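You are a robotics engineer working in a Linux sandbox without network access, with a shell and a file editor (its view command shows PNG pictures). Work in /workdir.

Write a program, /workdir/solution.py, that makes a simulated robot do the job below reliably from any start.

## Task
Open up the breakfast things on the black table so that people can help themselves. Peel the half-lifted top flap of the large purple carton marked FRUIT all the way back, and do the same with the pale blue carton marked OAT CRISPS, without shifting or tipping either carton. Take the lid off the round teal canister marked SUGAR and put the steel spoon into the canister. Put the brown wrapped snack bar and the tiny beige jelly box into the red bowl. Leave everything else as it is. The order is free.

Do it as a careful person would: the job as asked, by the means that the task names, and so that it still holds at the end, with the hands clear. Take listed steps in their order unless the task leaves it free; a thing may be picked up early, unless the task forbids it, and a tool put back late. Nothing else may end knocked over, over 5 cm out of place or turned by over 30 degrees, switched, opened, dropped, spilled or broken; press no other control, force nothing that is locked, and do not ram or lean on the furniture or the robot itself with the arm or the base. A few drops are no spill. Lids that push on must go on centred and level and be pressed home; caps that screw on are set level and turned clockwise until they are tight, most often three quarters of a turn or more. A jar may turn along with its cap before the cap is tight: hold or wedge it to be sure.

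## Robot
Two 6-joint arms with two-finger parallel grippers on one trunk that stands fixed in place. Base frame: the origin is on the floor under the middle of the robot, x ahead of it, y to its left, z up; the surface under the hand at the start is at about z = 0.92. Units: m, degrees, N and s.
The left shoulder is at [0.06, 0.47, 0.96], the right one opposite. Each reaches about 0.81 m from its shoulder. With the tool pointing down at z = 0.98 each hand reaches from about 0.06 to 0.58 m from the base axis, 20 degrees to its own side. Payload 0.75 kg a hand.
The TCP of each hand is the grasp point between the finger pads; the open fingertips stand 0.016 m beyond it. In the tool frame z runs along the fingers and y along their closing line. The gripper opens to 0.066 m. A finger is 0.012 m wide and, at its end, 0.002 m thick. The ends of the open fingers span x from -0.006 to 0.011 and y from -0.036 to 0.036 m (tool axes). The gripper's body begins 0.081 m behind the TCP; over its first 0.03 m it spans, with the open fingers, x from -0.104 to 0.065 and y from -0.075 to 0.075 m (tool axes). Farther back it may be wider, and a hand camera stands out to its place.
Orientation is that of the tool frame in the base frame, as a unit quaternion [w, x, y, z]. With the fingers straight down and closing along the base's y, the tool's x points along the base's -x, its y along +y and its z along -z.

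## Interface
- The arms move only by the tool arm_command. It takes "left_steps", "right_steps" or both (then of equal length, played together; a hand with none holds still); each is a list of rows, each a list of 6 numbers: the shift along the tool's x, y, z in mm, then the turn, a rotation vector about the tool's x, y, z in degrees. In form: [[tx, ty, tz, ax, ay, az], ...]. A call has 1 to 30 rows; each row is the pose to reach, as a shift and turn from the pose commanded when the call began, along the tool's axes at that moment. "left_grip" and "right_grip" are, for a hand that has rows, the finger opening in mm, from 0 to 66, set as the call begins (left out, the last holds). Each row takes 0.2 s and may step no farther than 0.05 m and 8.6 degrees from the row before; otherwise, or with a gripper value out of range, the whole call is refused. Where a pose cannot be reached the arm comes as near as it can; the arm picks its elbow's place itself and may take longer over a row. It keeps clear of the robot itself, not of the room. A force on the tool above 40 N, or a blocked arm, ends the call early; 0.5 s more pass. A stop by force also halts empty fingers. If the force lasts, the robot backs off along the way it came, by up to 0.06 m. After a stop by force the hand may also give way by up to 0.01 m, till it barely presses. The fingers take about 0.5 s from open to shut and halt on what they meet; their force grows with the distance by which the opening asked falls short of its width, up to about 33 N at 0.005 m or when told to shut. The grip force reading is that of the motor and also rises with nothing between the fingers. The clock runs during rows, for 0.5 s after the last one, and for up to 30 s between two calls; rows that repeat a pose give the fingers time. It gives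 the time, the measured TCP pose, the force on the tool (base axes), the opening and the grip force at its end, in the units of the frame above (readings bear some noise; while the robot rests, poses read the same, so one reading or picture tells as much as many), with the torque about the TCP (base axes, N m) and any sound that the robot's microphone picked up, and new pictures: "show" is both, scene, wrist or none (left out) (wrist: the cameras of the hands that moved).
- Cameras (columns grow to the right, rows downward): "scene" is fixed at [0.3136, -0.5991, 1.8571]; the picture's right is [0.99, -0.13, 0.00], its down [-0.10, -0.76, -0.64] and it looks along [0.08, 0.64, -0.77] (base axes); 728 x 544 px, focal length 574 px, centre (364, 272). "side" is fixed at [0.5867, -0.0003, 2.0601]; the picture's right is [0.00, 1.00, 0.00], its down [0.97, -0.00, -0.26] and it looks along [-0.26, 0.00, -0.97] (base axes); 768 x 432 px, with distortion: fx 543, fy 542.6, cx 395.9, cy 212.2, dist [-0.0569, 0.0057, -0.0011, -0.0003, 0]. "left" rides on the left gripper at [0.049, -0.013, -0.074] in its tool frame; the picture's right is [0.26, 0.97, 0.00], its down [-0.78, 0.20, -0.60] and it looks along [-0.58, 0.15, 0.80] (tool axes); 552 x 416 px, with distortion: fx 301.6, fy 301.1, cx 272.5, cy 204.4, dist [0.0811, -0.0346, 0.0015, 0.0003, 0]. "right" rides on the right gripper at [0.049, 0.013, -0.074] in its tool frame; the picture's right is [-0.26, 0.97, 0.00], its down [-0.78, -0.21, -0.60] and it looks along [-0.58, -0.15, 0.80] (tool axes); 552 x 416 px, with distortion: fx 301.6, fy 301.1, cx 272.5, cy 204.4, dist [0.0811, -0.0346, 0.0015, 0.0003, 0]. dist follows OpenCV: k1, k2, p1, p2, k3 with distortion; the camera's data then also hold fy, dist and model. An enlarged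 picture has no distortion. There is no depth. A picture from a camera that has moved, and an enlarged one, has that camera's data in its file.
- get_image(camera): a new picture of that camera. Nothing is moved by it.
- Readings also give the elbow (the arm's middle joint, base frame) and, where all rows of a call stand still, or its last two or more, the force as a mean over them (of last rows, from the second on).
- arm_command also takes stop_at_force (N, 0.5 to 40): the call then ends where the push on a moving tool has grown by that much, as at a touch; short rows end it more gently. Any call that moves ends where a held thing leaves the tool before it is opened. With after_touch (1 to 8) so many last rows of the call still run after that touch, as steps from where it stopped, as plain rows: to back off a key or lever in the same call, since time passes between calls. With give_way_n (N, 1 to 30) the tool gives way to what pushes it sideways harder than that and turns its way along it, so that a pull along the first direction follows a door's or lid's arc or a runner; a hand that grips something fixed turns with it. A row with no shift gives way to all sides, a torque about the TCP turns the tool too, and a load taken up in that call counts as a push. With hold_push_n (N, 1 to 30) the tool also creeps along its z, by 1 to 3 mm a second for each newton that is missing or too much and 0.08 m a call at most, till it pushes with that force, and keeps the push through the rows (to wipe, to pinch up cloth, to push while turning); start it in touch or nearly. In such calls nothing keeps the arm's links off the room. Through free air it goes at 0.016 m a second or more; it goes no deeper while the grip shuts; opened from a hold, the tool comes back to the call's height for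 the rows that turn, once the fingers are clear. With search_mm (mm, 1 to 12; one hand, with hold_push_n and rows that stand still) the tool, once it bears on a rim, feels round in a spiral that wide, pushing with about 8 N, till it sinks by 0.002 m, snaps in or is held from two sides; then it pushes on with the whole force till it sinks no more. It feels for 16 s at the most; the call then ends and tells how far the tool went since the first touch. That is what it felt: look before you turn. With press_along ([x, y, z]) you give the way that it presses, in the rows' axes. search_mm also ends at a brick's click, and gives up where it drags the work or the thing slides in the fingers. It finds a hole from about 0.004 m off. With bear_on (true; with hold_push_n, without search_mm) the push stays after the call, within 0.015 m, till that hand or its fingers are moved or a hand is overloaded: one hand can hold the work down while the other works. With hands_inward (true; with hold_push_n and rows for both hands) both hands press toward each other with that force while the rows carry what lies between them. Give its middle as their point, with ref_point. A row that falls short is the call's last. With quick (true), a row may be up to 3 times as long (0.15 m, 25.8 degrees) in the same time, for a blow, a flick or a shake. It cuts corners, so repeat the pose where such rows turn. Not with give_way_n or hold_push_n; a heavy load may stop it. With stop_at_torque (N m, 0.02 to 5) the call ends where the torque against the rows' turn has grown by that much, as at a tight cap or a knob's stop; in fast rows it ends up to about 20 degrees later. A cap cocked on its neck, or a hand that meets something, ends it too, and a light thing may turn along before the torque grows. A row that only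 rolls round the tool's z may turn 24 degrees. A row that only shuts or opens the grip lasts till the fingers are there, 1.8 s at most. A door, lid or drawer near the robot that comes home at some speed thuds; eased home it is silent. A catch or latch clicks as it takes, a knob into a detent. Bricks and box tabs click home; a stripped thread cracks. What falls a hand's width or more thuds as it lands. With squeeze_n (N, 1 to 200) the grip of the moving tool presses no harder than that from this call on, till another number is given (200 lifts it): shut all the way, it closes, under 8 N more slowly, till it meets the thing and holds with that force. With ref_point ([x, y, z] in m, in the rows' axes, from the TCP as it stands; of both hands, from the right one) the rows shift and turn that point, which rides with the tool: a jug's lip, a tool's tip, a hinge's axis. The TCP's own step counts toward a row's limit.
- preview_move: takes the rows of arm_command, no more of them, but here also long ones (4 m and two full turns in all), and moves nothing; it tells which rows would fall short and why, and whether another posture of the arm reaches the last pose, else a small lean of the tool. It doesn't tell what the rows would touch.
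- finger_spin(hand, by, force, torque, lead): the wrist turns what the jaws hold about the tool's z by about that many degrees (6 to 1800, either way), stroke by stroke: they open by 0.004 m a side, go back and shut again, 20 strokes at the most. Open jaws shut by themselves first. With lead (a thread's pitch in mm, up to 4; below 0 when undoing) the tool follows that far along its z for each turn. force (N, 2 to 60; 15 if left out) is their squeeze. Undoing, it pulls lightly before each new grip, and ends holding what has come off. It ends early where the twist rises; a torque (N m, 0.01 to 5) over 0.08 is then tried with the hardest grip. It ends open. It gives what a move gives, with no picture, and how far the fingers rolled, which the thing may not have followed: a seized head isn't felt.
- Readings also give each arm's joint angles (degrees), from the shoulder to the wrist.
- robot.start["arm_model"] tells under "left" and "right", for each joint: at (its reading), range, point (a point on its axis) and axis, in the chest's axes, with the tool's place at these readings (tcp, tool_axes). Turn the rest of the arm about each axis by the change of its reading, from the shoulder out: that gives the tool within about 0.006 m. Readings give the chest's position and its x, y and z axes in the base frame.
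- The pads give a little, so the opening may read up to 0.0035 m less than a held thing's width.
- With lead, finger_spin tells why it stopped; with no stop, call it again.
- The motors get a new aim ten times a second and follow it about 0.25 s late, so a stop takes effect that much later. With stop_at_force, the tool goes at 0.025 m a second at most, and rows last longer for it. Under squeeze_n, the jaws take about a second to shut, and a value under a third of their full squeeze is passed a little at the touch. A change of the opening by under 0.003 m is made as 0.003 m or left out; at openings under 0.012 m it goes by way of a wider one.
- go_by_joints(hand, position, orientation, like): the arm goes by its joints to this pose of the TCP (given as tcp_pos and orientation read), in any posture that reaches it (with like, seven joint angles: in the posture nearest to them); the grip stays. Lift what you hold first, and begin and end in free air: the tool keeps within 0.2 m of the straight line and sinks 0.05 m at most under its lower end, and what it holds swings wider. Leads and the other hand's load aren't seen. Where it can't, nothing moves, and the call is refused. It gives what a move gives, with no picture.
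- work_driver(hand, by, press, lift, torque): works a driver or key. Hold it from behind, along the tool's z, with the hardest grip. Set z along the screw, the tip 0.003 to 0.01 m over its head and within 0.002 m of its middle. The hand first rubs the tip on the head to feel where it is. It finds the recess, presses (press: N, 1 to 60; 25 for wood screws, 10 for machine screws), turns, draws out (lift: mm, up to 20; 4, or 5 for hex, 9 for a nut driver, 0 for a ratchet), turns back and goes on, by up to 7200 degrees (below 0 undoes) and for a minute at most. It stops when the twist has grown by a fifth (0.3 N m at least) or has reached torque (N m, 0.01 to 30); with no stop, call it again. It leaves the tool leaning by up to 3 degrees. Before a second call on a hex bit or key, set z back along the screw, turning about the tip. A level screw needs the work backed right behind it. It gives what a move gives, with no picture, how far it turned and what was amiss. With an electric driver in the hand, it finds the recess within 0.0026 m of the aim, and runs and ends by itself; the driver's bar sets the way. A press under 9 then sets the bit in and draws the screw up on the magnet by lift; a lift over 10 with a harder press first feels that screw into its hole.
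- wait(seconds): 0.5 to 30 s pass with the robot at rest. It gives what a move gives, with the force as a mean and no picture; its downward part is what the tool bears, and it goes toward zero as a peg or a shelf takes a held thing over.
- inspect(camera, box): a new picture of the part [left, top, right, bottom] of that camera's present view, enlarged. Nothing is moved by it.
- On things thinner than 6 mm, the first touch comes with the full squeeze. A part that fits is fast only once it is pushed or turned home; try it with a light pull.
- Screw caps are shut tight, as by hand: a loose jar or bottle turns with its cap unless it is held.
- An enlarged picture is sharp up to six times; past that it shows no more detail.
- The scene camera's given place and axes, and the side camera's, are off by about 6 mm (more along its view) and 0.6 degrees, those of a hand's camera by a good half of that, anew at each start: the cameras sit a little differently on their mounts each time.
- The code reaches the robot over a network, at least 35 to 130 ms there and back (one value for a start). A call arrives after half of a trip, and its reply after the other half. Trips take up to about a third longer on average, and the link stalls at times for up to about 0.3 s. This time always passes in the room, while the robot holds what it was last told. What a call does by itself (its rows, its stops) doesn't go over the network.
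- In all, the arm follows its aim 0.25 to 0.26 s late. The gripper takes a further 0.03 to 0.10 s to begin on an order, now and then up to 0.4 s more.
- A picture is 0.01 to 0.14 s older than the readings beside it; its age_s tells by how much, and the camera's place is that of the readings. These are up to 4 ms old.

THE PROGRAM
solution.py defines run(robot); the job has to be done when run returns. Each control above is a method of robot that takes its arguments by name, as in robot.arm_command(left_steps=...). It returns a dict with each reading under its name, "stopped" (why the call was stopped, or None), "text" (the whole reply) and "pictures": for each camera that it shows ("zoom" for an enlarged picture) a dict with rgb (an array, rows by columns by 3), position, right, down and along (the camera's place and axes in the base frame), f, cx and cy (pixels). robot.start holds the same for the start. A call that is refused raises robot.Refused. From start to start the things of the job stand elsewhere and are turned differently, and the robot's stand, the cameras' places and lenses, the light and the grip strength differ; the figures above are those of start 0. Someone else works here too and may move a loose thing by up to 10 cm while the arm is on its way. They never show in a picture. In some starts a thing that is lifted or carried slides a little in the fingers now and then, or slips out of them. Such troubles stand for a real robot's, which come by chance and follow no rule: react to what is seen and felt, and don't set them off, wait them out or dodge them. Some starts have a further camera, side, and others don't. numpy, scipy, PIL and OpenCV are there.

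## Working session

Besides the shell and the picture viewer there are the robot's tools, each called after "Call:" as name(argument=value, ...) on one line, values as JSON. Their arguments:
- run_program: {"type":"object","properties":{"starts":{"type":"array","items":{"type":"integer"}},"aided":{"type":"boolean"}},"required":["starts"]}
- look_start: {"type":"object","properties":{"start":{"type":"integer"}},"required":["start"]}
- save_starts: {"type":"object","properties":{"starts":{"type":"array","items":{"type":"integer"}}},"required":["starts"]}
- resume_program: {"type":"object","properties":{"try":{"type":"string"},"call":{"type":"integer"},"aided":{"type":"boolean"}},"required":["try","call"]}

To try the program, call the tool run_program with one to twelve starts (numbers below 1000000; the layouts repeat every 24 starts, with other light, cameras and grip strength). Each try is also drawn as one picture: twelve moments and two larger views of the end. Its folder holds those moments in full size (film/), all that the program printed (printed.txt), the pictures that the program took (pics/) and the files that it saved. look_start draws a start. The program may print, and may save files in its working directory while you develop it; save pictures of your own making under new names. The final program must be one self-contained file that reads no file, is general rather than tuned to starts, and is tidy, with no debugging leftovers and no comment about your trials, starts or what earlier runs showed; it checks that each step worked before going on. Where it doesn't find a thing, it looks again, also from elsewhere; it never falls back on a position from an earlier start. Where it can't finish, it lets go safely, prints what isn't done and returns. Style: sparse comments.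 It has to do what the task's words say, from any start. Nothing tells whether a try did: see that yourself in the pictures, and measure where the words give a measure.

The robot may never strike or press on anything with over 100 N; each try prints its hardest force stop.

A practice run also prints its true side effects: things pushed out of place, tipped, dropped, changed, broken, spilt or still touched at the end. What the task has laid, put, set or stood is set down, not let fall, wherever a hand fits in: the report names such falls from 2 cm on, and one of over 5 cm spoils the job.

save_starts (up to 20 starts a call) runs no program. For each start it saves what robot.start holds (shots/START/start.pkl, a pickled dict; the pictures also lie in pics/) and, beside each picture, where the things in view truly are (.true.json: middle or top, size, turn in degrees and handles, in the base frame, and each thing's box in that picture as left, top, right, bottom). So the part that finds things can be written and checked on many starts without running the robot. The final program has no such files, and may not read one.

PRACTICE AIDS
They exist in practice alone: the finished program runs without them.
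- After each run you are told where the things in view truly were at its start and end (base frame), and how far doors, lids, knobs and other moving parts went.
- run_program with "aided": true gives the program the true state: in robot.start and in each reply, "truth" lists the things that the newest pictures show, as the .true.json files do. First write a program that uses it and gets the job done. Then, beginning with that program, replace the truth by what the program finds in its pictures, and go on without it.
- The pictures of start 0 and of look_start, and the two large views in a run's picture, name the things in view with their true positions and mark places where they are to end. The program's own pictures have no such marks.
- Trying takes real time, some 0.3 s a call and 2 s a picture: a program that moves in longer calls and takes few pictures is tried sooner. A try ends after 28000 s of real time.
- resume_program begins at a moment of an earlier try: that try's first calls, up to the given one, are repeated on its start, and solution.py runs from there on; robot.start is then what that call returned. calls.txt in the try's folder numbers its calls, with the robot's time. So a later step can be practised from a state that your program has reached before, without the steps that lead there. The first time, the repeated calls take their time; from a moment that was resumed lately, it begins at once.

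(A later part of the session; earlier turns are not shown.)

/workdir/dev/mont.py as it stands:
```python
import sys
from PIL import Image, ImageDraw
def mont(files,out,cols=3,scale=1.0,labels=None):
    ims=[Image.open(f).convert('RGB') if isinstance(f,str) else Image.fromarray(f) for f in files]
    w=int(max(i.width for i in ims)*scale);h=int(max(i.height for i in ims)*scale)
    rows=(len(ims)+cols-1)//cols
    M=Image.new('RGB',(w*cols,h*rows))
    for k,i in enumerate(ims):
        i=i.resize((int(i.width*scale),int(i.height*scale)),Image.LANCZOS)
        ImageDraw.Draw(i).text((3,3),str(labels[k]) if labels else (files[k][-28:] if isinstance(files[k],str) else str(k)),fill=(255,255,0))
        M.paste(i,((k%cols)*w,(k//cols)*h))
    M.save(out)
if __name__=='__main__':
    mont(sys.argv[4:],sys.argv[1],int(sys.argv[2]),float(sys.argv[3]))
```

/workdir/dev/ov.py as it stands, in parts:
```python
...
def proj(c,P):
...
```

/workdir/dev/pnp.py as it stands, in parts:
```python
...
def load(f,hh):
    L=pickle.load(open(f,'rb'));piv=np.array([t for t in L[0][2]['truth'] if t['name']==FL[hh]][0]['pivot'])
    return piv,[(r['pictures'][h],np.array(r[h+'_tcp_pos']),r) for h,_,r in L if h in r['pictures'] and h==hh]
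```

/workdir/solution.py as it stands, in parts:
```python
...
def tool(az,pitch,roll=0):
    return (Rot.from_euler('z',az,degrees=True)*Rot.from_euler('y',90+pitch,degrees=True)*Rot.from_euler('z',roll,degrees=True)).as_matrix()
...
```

View /workdir/view/a.png

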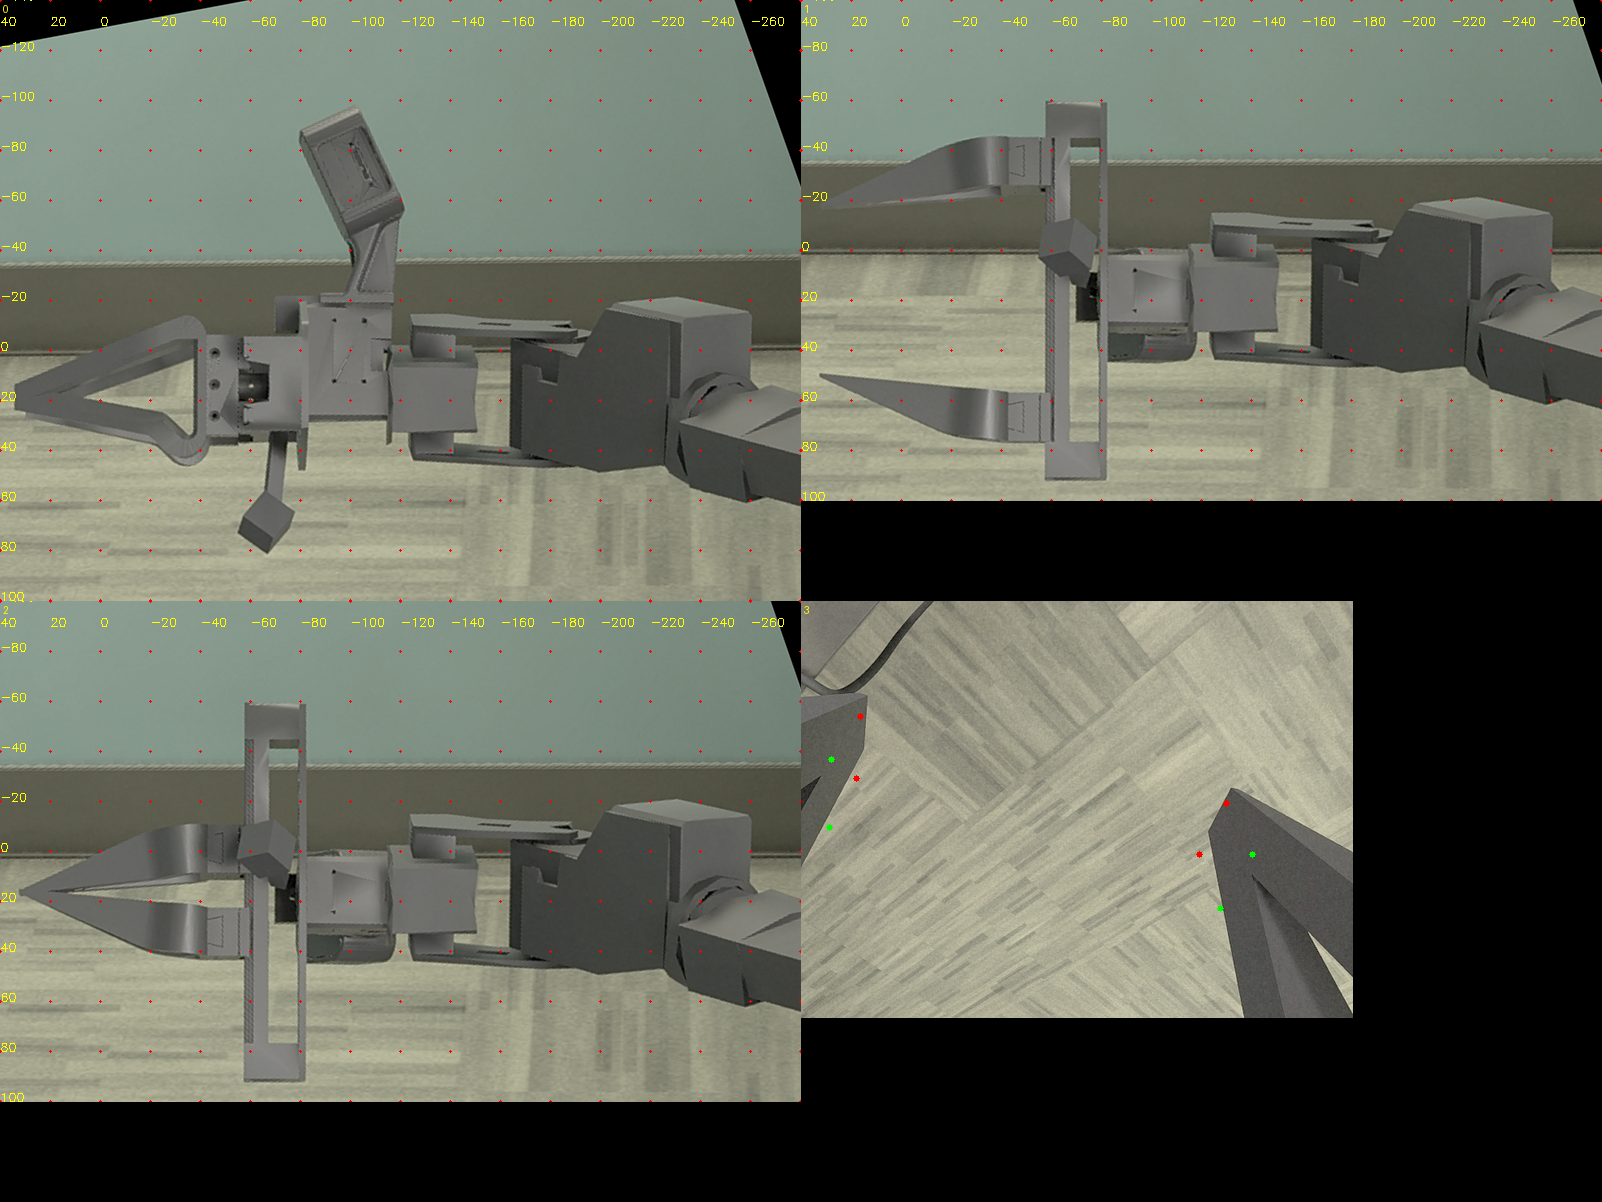

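```bash
cd /workdir
cat > dev/data.py <<'E'
import pickle, json, os, numpy as np
def shot(s):
    d=pickle.load(open(f'/workdir/shots/{s}/start.pkl','rb'));th={}
    for c in ['scene','side','left','right']:
        f=f'/workdir/shots/{s}/pics/000_{c}.true.json'
        if os.path.exists(f):
            for t in json.load(open(f))['things']: th.setdefault(t['name'],t)
    return d,fill(th)
def fill(th):
    for n,f,dx,sz in(('pastry box','pastry box flap',.0265,[.235,.053,.191]),('oat cereal box','oat cereal box flap',.0245,[.186,.049,.198])):
        if n not in th and f in th:
            p=th[f]['pivot'];th[n]=dict(name=n,centre=[p[0]-dx,p[1],.92+sz[2]/2],size=sz,yaw=-90)
    if 'lid' not in th and 'canister' in th:
        c=th['canister']['centre'];th['lid']=dict(name='lid',centre=[c[0],c[1],1.063],size=[.112,.112,.044],foot_top_z=[1.041,1.085],yaw=0)
    return th
E
cat > dev/t.py <<'E'
import sys; sys.path.insert(0,'dev')
from ov import *
from data import *
np.set_printoptions(precision=2,suppress=True,linewidth=170)
rows={}
def top(c,z,x0=.2,x1=.75,y0=-.5,y1=.55,res=.002):
    a,b=np.meshgrid(np.arange(y1,y0,-res),np.arange(x1,x0,-res))
    uv=proj(c,np.stack([b,a,0*a+z],-1)).reshape(a.shape+(2,)).astype(np.float32)
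    return cv2.remap(c['rgb'],uv[...,0],uv[...,1],cv2.INTER_LINEAR)
ims=[]
for s in range(24):
    d,th=shot(s)
    for cam in('scene','side'):
        c=d['pictures'][cam];t=top(c,.92,.3,.75,-.4,.3).reshape(-1,3);t=t[t.max(1)>0]
        ch=(t.max(1)-t.min(1))/(t.max(1)+10.)
        m=np.median(t[(ch<.25)&(t.max(1)<130)],0)
        rows.setdefault('table',[]).append(np.r_[m,m[0]/m[1],m[2]/m[1]])
        im=c['rgb']/(m/m.mean());hsv=cv2.cvtColor(np.float32(im),cv2.COLOR_RGB2HSV)
        for n,off in(('jelly box',0),('snack bar',.008),('bowl',0),('lid',-.02),('pastry box',-.03),('oat cereal box',-.03)):
            uv=proj(c,np.array(th[n]['centre'])+[0,0,off])[0]
            if not(6<uv[0]<im.shape[1]-6 and 6<uv[1]<im.shape[0]-6): continue
            u,v=np.int32(uv);p=np.median(im[v-5:v+6,u-5:u+6].reshape(-1,3),0);h=cv2.cvtColor(np.float32(p)[None,None],cv2.COLOR_RGB2HSV)[0,0]
            rows.setdefault(n,[]).append([(h[0]+40)%360-40,h[1],h[2],h[2]/m.mean()])
    if s<12: ims.append(top(d['pictures']['scene'],.926,.2,.6,-.05,.55,.0014))
for n,r in rows.items(): print(n,*np.percentile(r,[3,15,50,85,97],axis=0).T)
mont(ims,'view/a.png',4,labels=range(12))
E
python3 dev/t.py
```

```text
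table [55.   61.   68.   77.   87.36] [54.82 58.05 65.   74.95 83.77] [50.41 53.05 61.   70.   76.  ] [0.98 1.   1.04 1.08 1.11] [0.88 0.89 0.93 0.97 0.99]
jelly box [ 10.99  26.71  44.6  183.95 211.46] [0.02 0.04 0.09 0.16 0.25] [135.6  168.55 235.03 252.45 258.62] [2.16 2.82 3.5  3.9  4.17]
snack bar [11.46 21.02 25.03 27.76 29.12] [0.15 0.26 0.36 0.43 0.45] [ 97.03 122.49 142.79 163.74 183.77] [1.67 1.87 2.18 2.41 2.98]
bowl [-0.85 -0.18  1.5   2.44  5.74] [0.4  0.45 0.49 0.53 0.55] [108.48 126.07 142.14 156.76 171.74] [1.78 1.86 2.18 2.47 2.79]
lid [ 36.88  95.18 183.23 188.3  189.81] [0.14 0.28 0.48 0.53 0.55] [125.23 133.26 152.51 178.19 204.88] [1.88 2.09 2.37 2.65 3.13]
pastry box [ 24.62  43.93 266.65 272.91 306.23] [0.03 0.1  0.26 0.34 0.38] [ 55.67  85.57 124.83 176.09 230.39] [0.85 1.25 1.99 2.78 3.45]
oat cereal box [ 35.06  63.07 184.55 200.26 210.51] [0.03 0.06 0.2  0.25 0.27] [ 94.29 129.51 167.1  202.28 242.08] [1.28 1.76 2.58 3.42 3.77]
```

View /workdir/view/a.png

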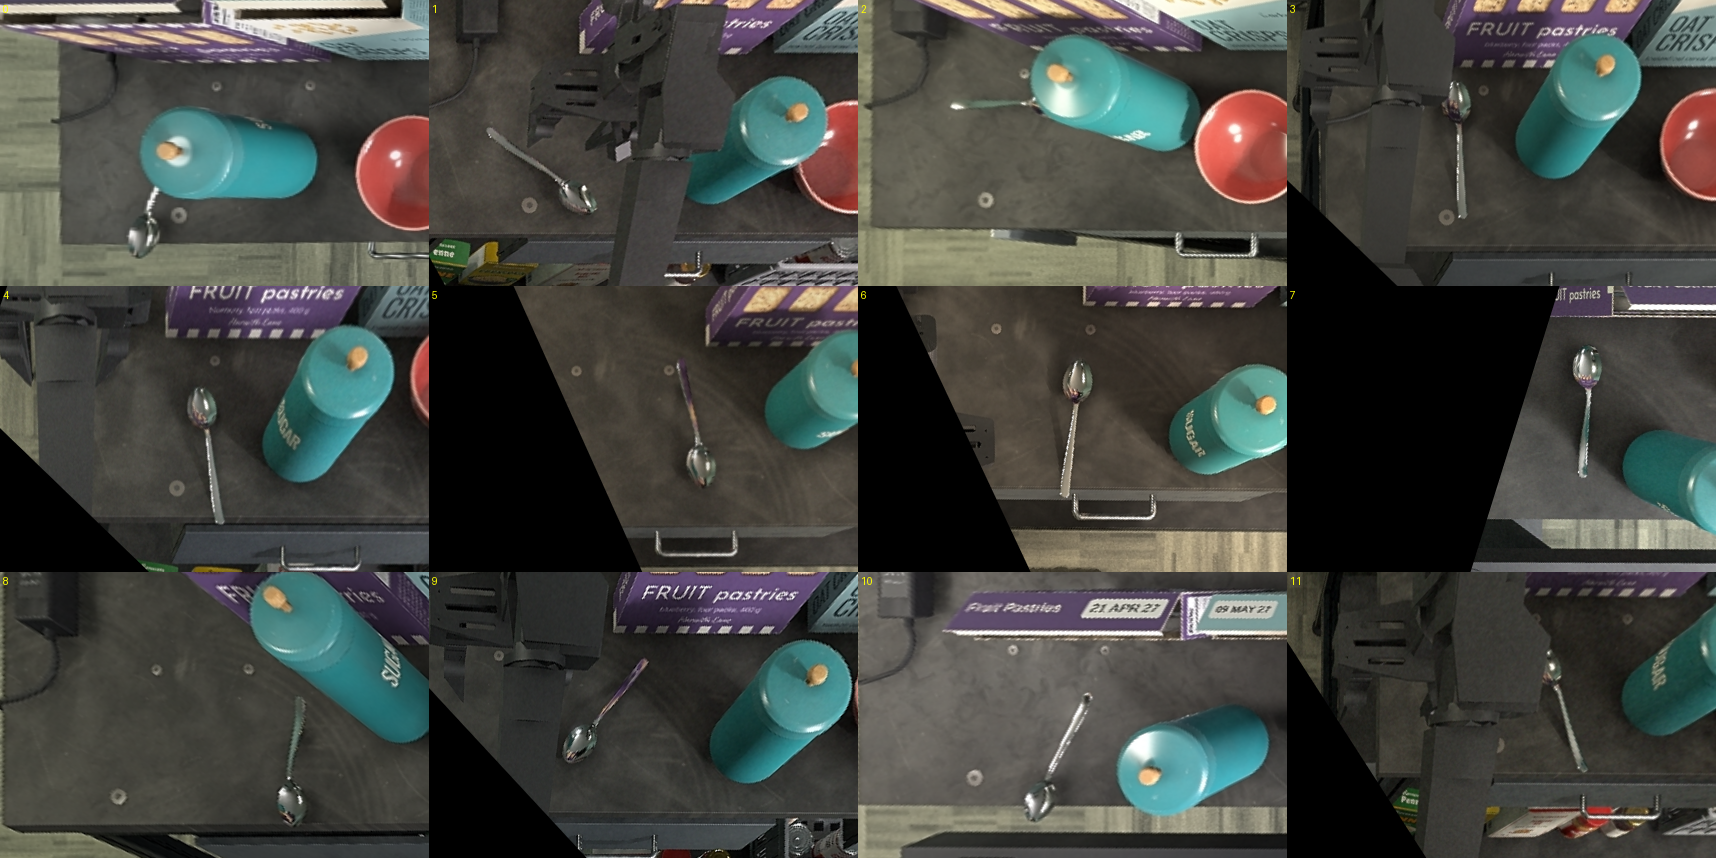

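```bash
cd /workdir; df -h . | tail -1; mkdir -p src
cat > src/a_head.py <<'E'
"""Open two cartons and the sugar canister, put the spoon in it, fill the red bowl."""
from dataclasses import dataclass, field, replace
from itertools import product

import cv2
import numpy as np
from scipy import ndimage
from scipy.optimize import least_squares
from scipy.spatial.transform import Rotation

DEG = np.pi / 180
UP = np.array([0, 0, 1.0])
TABLE = 0.92

# Sizes of the things; the cartons stand with their long side along y, hinged on the far side.
CARTONS = {'fruit': (0.053, 0.235, 0.191), 'oat': (0.049, 0.186, 0.198)}
FLAP_AJAR, FLAP_OPEN, FLAP_TAB = 40 * DEG, 170 * DEG, 0.014
CAN_RADIUS, CAN_HEIGHT, CAN_FLOOR = 0.053, 0.135, 0.003
LID_RADIUS, LID_SKIRT, KNOB_HEIGHT, KNOB_RADIUS = 0.056, 0.014, 0.038, 0.0105
BOWL_RADIUS, BOWL_HEIGHT = 0.073, 0.051
BAR, JELLY = (0.125, 0.034, 0.021), (0.054, 0.029, 0.050)
SPOON_LENGTH = 0.189


def rot(axis, angle):
    c, s = np.cos(angle), np.sin(angle)
    i, j = (axis + 1) % 3, (axis + 2) % 3
    m = np.eye(3)
    m[i, i], m[i, j], m[j, i], m[j, j] = c, -s, s, c
    return m


def turn(vector):
    return Rotation.from_rotvec(vector).as_matrix()


def turn_vector(matrix):
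    return Rotation.from_matrix(matrix).as_rotvec()


def norm(v):
    return np.linalg.norm(v, axis=-1)


def wrap(angle, period=2 * np.pi):
    return (angle + period / 2) % period - period / 2


def ring(radius, z, n=32):
    a = np.linspace(0, 2 * np.pi, n, endpoint=False)
    return np.c_[radius * np.cos(a), radius * np.sin(a), np.full(n, z)]


def block(dx, dy, dz):
    return np.array(list(product((-dx / 2, dx / 2), (-dy / 2, dy / 2), (0, dz))))

E
cat > src/b_things.py <<'E'

@dataclass
class Thing:
    """A thing with the middle of its foot at pos."""
    name: str
    pos: np.ndarray
    yaw: float = 0.0
    size: tuple = ()
    flap: float = FLAP_AJAR
    covered: bool = True
    quality: float = 0.0

    def world(self, points):
        return np.asarray(points) @ rot(2, self.yaw).T + self.pos

    def flap_edges(self):
        """Hinge, free edge and edge of the tuck tab, each as its two ends."""
        width, length, height = self.size
        c, s = np.cos(self.flap), np.sin(self.flap)
        hinge = np.array([[width / 2, -length / 2, height], [width / 2, length / 2, height]])
        edge = hinge + width * np.array([-c, 0, s])
        return hinge, edge, (edge - FLAP_TAB * np.array([s, 0, c])) * [1, 0.96, 1]

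    def outline(self):
        if self.name in CARTONS:
            return np.vstack([block(*self.size), *self.flap_edges()])
        if self.name == 'canister':
            top = [lid_outline() + UP * (CAN_HEIGHT - LID_SKIRT)] * self.covered
            return np.vstack([ring(CAN_RADIUS, 0), ring(CAN_RADIUS, CAN_HEIGHT), *top])
        if self.name == 'lid':
            return lid_outline()
        if self.name == 'bowl':
            return np.vstack([ring(0.036, 0), ring(0.06, 0.025), ring(BOWL_RADIUS, BOWL_HEIGHT)])
        if self.name == 'bar':
            return np.vstack([block(BAR[0] - 0.024, *BAR[1:]), block(*BAR[:2], 0) + UP * BAR[2] / 2])
        return block(*self.size)

    def parts(self):
        """Convex parts as (points, colour, sign): a sign of -1 takes a part out again."""
        if self.name == 'canister' and not self.covered:
            return [(self.outline(), 'teal', 1), (ring(CAN_RADIUS, CAN_HEIGHT), 'teal', -1)]
        if self.name == 'lid':
            knob = [ring(r, KNOB_HEIGHT + z, 16) for r, z in ((0.007, -0.005), (KNOB_RADIUS, 0), (0.007, 0.005))]
            return [(self.outline(), 'teal', 1), (np.vstack(knob), 'wood', 3)]
        if self.name == 'spoon':
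            scoop = ring(1, 0, 16) * [0.03, 0.0185, 0] + [0.064, 0, 0.009]
            stem = [[x, s * w, z] for x, w, z in ((-0.094, 0.005, 0.003), (0.034, 0.003, 0.012)) for s in (-1, 1)]
            return [(scoop, 'steel', 1), (np.array(stem), 'steel', 2)]
        return [(self.outline(), COLOUR[self.name], 1)]


def lid_outline():
    return np.vstack([ring(LID_RADIUS, 0), ring(LID_RADIUS, LID_SKIRT), ring(0.04, LID_SKIRT + 0.007)])


COLOUR = {'fruit': 'purple', 'oat': 'pale blue', 'canister': 'teal', 'lid': 'teal', 'bowl': 'red',
          'bar': 'brown', 'jelly': 'beige', 'spoon': 'steel'}
SIZES = {**CARTONS, 'bar': [BAR], 'jelly': JELLY, 'spoon': (SPOON_LENGTH, 0.039, 0.018)}
SIZES['bar'] = BAR
# Hue range in degrees, saturation range, and least brightness as a multiple of the table's.
COLOURS = {'purple': (245, 300, 0.17, 1, 0.5), 'pale blue': (165, 225, 0.1, 0.38, 1.1),
           'teal': (165, 200, 0.38, 1, 0.6), 'red': (-15, 11, 0.3, 1, 0.9), 'brown': (12, 42, 0.28, 1, 0.7),
           'wood': (15, 50, 0.27, 1, 0.8), 'beige': (12, 55, 0.1, 0.42, 1.5)}
WORK_AREA = np.array([[0.24, -0.56], [0.78, 0.52]])

E
cat > src/c_view.py <<'E'

class View:
    """A picture without distortion, with its camera and its colour classes."""

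    def __init__(self, picture):
        self.origin = np.array(picture['position'], float)
        self.axes = np.array([picture['right'], picture['down'], picture['along']], float)
        self.focal = np.array([picture['f'], picture.get('fy', picture['f'])])
        self.centre = np.array([picture['cx'], picture['cy']])
        rgb = np.asarray(picture['rgb'], np.float32)
        self.shape = rgb.shape[:2]
        self.hidden = np.zeros(self.shape, bool)
        if picture.get('dist') is not None:
            k = np.vstack([np.c_[np.diag(self.focal), self.centre], UP])
            maps = cv2.initUndistortRectifyMap(k, np.array(picture['dist'], float), None, k, self.shape[::-1], cv2.CV_32FC1)
            self.hidden = cv2.remap(np.ones(self.shape, np.float32), *maps, cv2.INTER_LINEAR) < 0.99
            rgb = cv2.remap(rgb, *maps, cv2.INTER_LINEAR, borderMode=cv2.BORDER_REPLICATE)
        self.rgb = rgb
        self.masks = {}

    def depth(self, points):
        return (points - self.origin) @ self.axes[2]

    def project(self, points):
        q = (points - self.origin) @ self.axes.T
        return np.clip(q[..., :2] / np.maximum(q[..., 2:], 0.01) * self.focal + self.centre, -9000, 9000)

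    def on_plane(self, pixel, z):
        ray = np.append((np.asarray(pixel) - self.centre) / self.focal, 1) @ self.axes
        return self.origin + ray * (z - self.origin[2]) / min(ray[2], -1e-3)

    def sample(self, image, pixels, outside=0):
        u, v = (np.atleast_2d(pixels[..., k]).astype(np.float32) for k in (0, 1))
        return cv2.remap(np.float32(image), u, v, cv2.INTER_LINEAR, borderValue=(outside,) * 3)

    def hull(self, points):
        return cv2.convexHull(np.int32(self.project(points) * 16))[:, 0]

    def region(self, points, grow=0.0):
        """Mask of the convex hull of the points, grown by a length in metres."""
        mask = np.zeros(self.shape, np.uint8)
        depth = self.depth(points)
        if depth.max() > 0.02:
            hull = self.hull(points)
            cv2.fillConvexPoly(mask, hull, 1, shift=4)
            if grow:
                width = 2 * grow * self.focal[0] / max(depth.mean(), 0.1)
                cv2.polylines(mask, [hull], True, 1, int(width) + 1, shift=4)
        return mask > 0

    def total(self, image, points):
        hull = self.hull(points)
        low = np.clip(hull.min(0) // 16, 0, self.shape[::-1])
        high = np.clip(hull.max(0) // 16 + 2, 0, self.shape[::-1])
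        if (high <= low).any():
            return 0.0
        mask = np.zeros((high - low)[::-1], np.uint8)
        cv2.fillConvexPoly(mask, np.int32(hull - low * 16), 1, shift=4)
        return float((image[low[1]:high[1], low[0]:high[0]] * mask).sum())

    def hide_balls(self, centres, radii):
        mask = self.hidden.astype(np.uint8)
        for pixel, depth, radius in zip(self.project(centres), self.depth(centres), radii):
            if depth > 0.03:
                cv2.circle(mask, tuple(np.int32(pixel)), int(radius * self.focal[0] / depth), 1, -1)
        self.hidden = mask > 0

    def classify(self):
        """Balance the colours on the table top and sort the pixels into classes."""
        smooth = cv2.GaussianBlur(self.rgb, (0, 0), 0.8)
        top = self.region(block(0.55, 0.9, 0) + [0.575, -0.1, TABLE]) & ~self.hidden
        pixels = smooth[top]
        pixels = pixels[(np.ptp(pixels, axis=1) < 0.25 * pixels.max(1)) & (pixels.max(1) < 125)]
        grey = np.median(pixels, 0) if len(pixels) > 3000 else np.array([68, 65, 61.0])
        self.balanced = np.float32(smooth / grey * grey.mean() / np.clip(grey.mean(), 55, 75))
        hue, sat, val = cv2.split(cv2.cvtColor(self.balanced, cv2.COLOR_RGB2HSV))
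        for name, (h0, h1, s0, s1, v0) in COLOURS.items():
            self.masks[name] = ((hue - h0) % 360 < h1 - h0) & (sat > s0) & (sat <= s1) & (val > v0)
        self.masks['white'] = (sat < 0.2) & (val > 2.4)
        self.masks['beige'] |= self.masks['white'] & ~self.masks['pale blue']
        self.masks['bare'] = (sat * np.minimum(val, 1) < 0.13) & (val < 2.1)

    def contrast(self):
        """How far each pixel departs from its surroundings, where 1 is a clear departure."""
        pixels_per_m = self.focal[0] / norm(self.on_plane(self.centre * [1, 0.8], TABLE) - self.origin)
        size = int(np.clip(0.04 * pixels_per_m, 9, 75)) | 1
        around = cv2.medianBlur(np.uint8(np.clip(self.balanced * 60, 0, 255)), size) / np.float32(60)
        change = np.log((self.balanced + 0.3) / (around + 0.3))
        light = change.mean(2)
        return np.maximum(light / 0.2, -light / 0.35) + norm(change - light[..., None]) / 0.12

    def evidence(self, colour):
        """Per pixel: +1 for a thing of this colour, -1 against it."""
        if colour == 'steel':
            if 'steel' not in self.masks:
                self.masks['steel'] = np.minimum(self.contrast(), 1) * 2 - 1
            return self.masks['steel']
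        weight = np.where(self.masks['bare'], -1, -0.3).astype(np.float32)
        if colour in ('purple', 'pale blue'):
            weight[self.masks['beige'] | self.masks['wood']] = 0.3
        if colour == 'pale blue':
            weight[self.masks['purple'] | self.masks['teal']] = -0.6
        if colour == 'beige':
            weight[self.masks['red']] = -1
        weight[self.masks[colour]] = 1
        return weight

E
cat > src/d_find.py <<'E'

def climb(score, start, steps, levels=5):
    """Pattern search for a maximum."""
    x, steps = np.array(start, float), np.diag(steps)
    best = score(x)
    for _ in range(levels):
        for _ in range(20):
            before = best
            for step in (*steps, *-steps):
                value = score(x + step)
                if value > best:
                    x, best = x + step, value
            if best == before:
                break
        steps = steps / 2
    return x, best


class Search:
    """Fits the silhouette of one thing in one view; other known things count as hidden."""

    def __init__(self, view, thing, others=()):
        self.view, self.thing, self.parts = view, thing, thing.parts()
        self.hidden = view.hidden.copy()
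        for other in others:
            self.hidden |= view.region(other.world(other.outline()), 0.007)
        self.weights = {colour: view.evidence(colour) * ~self.hidden for _, colour, _ in self.parts}
        self.turns = thing.name in ('bar', 'jelly', 'spoon')

    def at(self, x):
        return replace(self.thing, pos=np.array([x[0], x[1], self.thing.pos[2]]), yaw=x[2] if self.turns else 0.0)

    def score(self, x):
        thing = self.at(x)
        return sum(sign * self.view.total(self.weights[colour], thing.world(points))
                   for points, colour, sign in self.parts)

    def refine(self, pos, yaw, levels=5):
        n = 3 if self.turns else 2
        return climb(self.score, [pos[0], pos[1], yaw][:n], [0.008, 0.008, 0.12][:n], levels)

    def judge(self, x):
        """The thing at x, with a quality from how well it fills its silhouette and how little spills over."""
        view, thing = self.view, self.at(x)
        colour = COLOUR[thing.name]
        inside, wider, area = np.zeros(view.shape, bool), np.zeros(view.shape, bool), 0
        for points, part_colour, sign in self.parts:
            if part_colour == colour:
                points = thing.world(points)
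                region = view.region(points)
                inside = inside | region if sign > 0 else inside & ~region
                wider |= view.region(points, 0.012)
                area += np.sign(sign) * cv2.contourArea(view.hull(points)) / 256
        core = np.any([view.region(thing.world(points), 0.004) for points, _, _ in self.parts], axis=0)
        seen, rim = inside & ~self.hidden, wider & ~core & ~self.hidden
        if seen.sum() < 25 or rim.sum() < 10:
            return thing
        weight = self.weights[colour]
        fill = np.clip(weight[seen] * 0.8 + 0.4, 0, 1).mean()
        spill = np.clip(weight[rim] * 1.4 - 0.4, 0, 1).mean()
        thing.quality = (fill - spill) * min(1, seen.sum() / max(area, 1) / 0.7) ** 0.5
        return thing

    def seeds(self):
        view, thing = self.view, self.thing
        if thing.name == 'spoon':
            return self.spoon_seeds()
        mask = (self.weights[COLOUR[thing.name]] > 0.9).astype(np.uint8)
        mask = cv2.morphologyEx(cv2.morphologyEx(mask, cv2.MORPH_OPEN, np.ones((2, 2))), cv2.MORPH_CLOSE, np.ones((5, 5)))
        _, _, stats, middles = cv2.connectedComponentsWithStats(mask)
        height = thing.pos[2] + thing.outline()[:, 2].max() / 2
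        found = []
        for k in 1 + np.argsort(-stats[1:, cv2.CC_STAT_AREA]):
            pos = view.on_plane(middles[k], height)
            area = stats[k, cv2.CC_STAT_AREA] * (view.depth(pos) / view.focal[0]) ** 2
            if area > 2.5e-4 and in_work_area(pos, 0.05):
                found.append(pos)
        return [(pos, yaw * DEG) for pos in found[:6] for yaw in ((0, 45, 90, 135) if self.turns else (0,))]

    def spoon_seeds(self, cell=0.002):
        """Matched filter on the table plane: contrast along the spoon and none beside it."""
        (x0, y0), (x1, y1) = WORK_AREA + [[-0.1], [0.1]]
        y, x = np.meshgrid(np.arange(y0, y1, cell), np.arange(x0, x1, cell))
        plane = np.stack([x, y, np.full_like(x, TABLE + 0.007)], -1)
        flat = self.view.sample(self.weights['steel'], self.view.project(plane)) * (self.view.depth(plane) > 0.02)
        found = []
        for yaw in np.arange(0, 360, 6) * DEG:
            kernel = np.zeros((121, 121), np.float32)
            for points, _, sign in self.parts:
                mask = np.zeros(kernel.shape, np.uint8)
                hull = cv2.convexHull(np.int32(((points @ rot(2, yaw).T)[:, 1::-1] / cell + 60) * 16))
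                kernel += sign * cv2.fillConvexPoly(mask, hull, 1, shift=4)
            gap = ndimage.distance_transform_edt(kernel == 0)
            beside = (gap > 2) & (gap < 7)
            response = cv2.filter2D(flat, -1, kernel / kernel.sum() - beside / np.float32(beside.sum()))
            response[~in_work_area(plane)] = -9
            k = np.unravel_index(response.argmax(), response.shape)
            found.append((response[k], plane[k], yaw))
        return [seed[1:] for seed in sorted(found, key=lambda seed: -seed[0])[:8]]

    def best(self, near=None):
        """The best fit, within a distance of the thing's last place if one is given."""
        def allowed(pos):
            return in_work_area(pos) and (near is None or norm(pos[:2] - self.thing.pos[:2]) < near)

        seeds = self.seeds() + [(self.thing.pos, self.thing.yaw)] * (near is not None)
        fits = [self.refine(pos, yaw, 2) for pos, yaw in seeds]
        distinct = []
        for x, _ in sorted(fits, key=lambda fit: -fit[1]):
            if allowed(x) and all(norm(x[:2] - other[:2]) > 0.03 for other in distinct):
                distinct.append(x)
        things = [self.judge(self.refine(x, x[-1])[0]) for x in distinct[:5]]
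        return max(things, key=lambda thing: thing.quality, default=None)


def in_work_area(pos, margin=0.0):
    return ((pos[..., :2] > WORK_AREA[0] - margin) & (pos[..., :2] < WORK_AREA[1] + margin)).all(-1)

E
cat > dev/build.py <<'E'
import glob,sys
src=''.join(open(f).read() for f in sorted(glob.glob('/workdir/src/*.py')))
open('/workdir/dev/sol.py','w').write(src)
if len(sys.argv)>1:
    open('/workdir/solution.py','w').write(src+''.join('\n'+open(f).read() for f in sys.argv[1:] if f!='final'))
E
cat > dev/t_fixed.py <<'E'
import sys,time; sys.path.insert(0,'dev')
from sol import *
from data import *
from mont import mont
TN={'fruit':'pastry box','oat':'oat cereal box','canister':'canister','bowl':'bowl','bar':'snack bar','jelly':'jelly box','spoon':'spoon','lid':'lid'}
def show(v,things):
    im=np.uint8(v.rgb).copy();im[v.hidden]=im[v.hidden]//2+np.uint8([0,0,60])
    for t in things:
        for p,_,_ in t.parts(): cv2.polylines(im,[v.hull(t.world(p))],True,(0,255,0),1,shift=4)
    return im
def err(t,th):
    T=th[TN[t.name]];e=(t.pos[:2]-T['centre'][:2])*1000
    dy=wrap(t.yaw/DEG-T['yaw'],360 if t.name=='spoon' else 180) if t.name in('bar','jelly','spoon') else 0
    return e,dy
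if __name__=='__main__':
  R={};ims=[];t0=time.time()
  for s in range(24):
    d,th=shot(s)
    for cam in('scene','side'):
        v=View(d['pictures'][cam]);v.classify();known=[]
        for n in('canister','bowl','fruit','oat','bar','jelly','spoon'):
            t=Search(v,Thing(n,np.array([0,0,TABLE]),size=SIZES.get(n,())),known).best()
            if t is None: print(s,cam,n,'none');continue
            e,dy=err(t,th);bad=norm(e)>30 or abs(dy)>15
            if bad: print(s,cam,n,'q%.2f'%t.quality,e.round(),round(dy))
            else: R.setdefault(n,[]).append((t.quality,norm(e),abs(dy)))
            if t.quality>.3: known.append(t)
        cv2.imwrite(f'view/f_{s}_{cam}.png',show(v,known)[...,::-1])
  for n,r in R.items(): print(n,len(r),*np.percentile(r,[0,10,50,90,100],axis=0).T.round(2))
  print(time.time()-t0)
E
python3 dev/build.py; python3 dev/t_fixed.py
```

```text
/dev/vda        252G  1.8G   80G   3% /
2 scene spoon q0.71 [-180. -217.] -5
2 side jelly q0.59 [ -3. -14.] 18
3 scene bowl q0.92 [-12.  28.] 0
3 scene oat q0.70 [-61.  73.] 0
3 scene bar q0.51 [-10.  28.] 0
3 scene jelly q0.90 [-11.  31.] -9
4 scene oat q0.72 [-31.  33.] 0
6 scene jelly q0.73 [ -6. -21.] 89
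7 scene jelly q0.64 [-203.  123.] -80
7 side jelly q0.72 [-217. -163.] -83
8 scene bowl q0.62 [-7. 44.] 0
8 scene oat q0.46 [-18. 138.] 0
9 scene oat q0.73 [-48.  51.] 0
9 side canister q0.76 [23. 24.] 0
9 side oat q0.17 [-126.  -71.] 0
9 side spoon q0.73 [-152.  -33.] -50
11 scene oat q0.70 [-41.  58.] 0
11 scene jelly q0.75 [-7. -0.] -25
13 scene fruit q0.47 [-11.  34.] 0
14 scene canister q0.67 [ 18. -33.] 0
14 scene spoon q0.63 [-143. -408.] 136
16 scene oat q0.66 [-34.  47.] 0
16 scene spoon q0.60 [ 216. -803.] -38
17 scene jelly q0.60 [5. 4.] 16
17 side jelly q0.73 [-332.  -70.] 66
18 scene fruit q0.57 [-24. -20.] 0
19 scene oat q0.65 [ -16. -304.] 0
19 scene jelly q0.84 [5. 7.] -85
20 scene spoon q0.82 [ 48. -11.] 35
21 scene fruit q0.38 [-19. 185.] 0
23 scene spoon q0.59 [-108. -225.] -118
canister 46 [0.63 0.81 0.88 0.92 0.93] [ 0.39  1.83  6.89 13.82 24.29] [0. 0. 0. 0. 0.]
bowl 46 [0.58 0.89 0.95 0.98 0.99] [ 1.03  3.69  7.38 12.89 21.24] [0. 0. 0. 0. 0.]
fruit 45 [0.45 0.57 0.65 0.71 0.82] [ 0.4   2.96  7.21 15.78 28.46] [0. 0. 0. 0. 0.]
oat 40 [0.56 0.68 0.74 0.8  0.82] [ 0.92  2.59  7.13 12.58 21.26] [0. 0. 0. 0. 0.]
bar 47 [0.35 0.49 0.63 0.73 0.78] [ 0.83  3.32  8.02 15.49 23.44] [ 0.06  0.23  1.37  6.99 13.49]
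jelly 39 [0.51 0.64 0.9  0.96 0.99] [ 1.2   2.29  7.85 12.57 20.23] [ 0.07  0.34  1.72  3.29 12.04]
spoon 42 [0.67 0.72 0.79 0.84 0.86] [ 1.8   3.05  6.6  16.27 24.6 ] [0.13 0.43 1.56 4.08 5.12]
81.8845887184143
```

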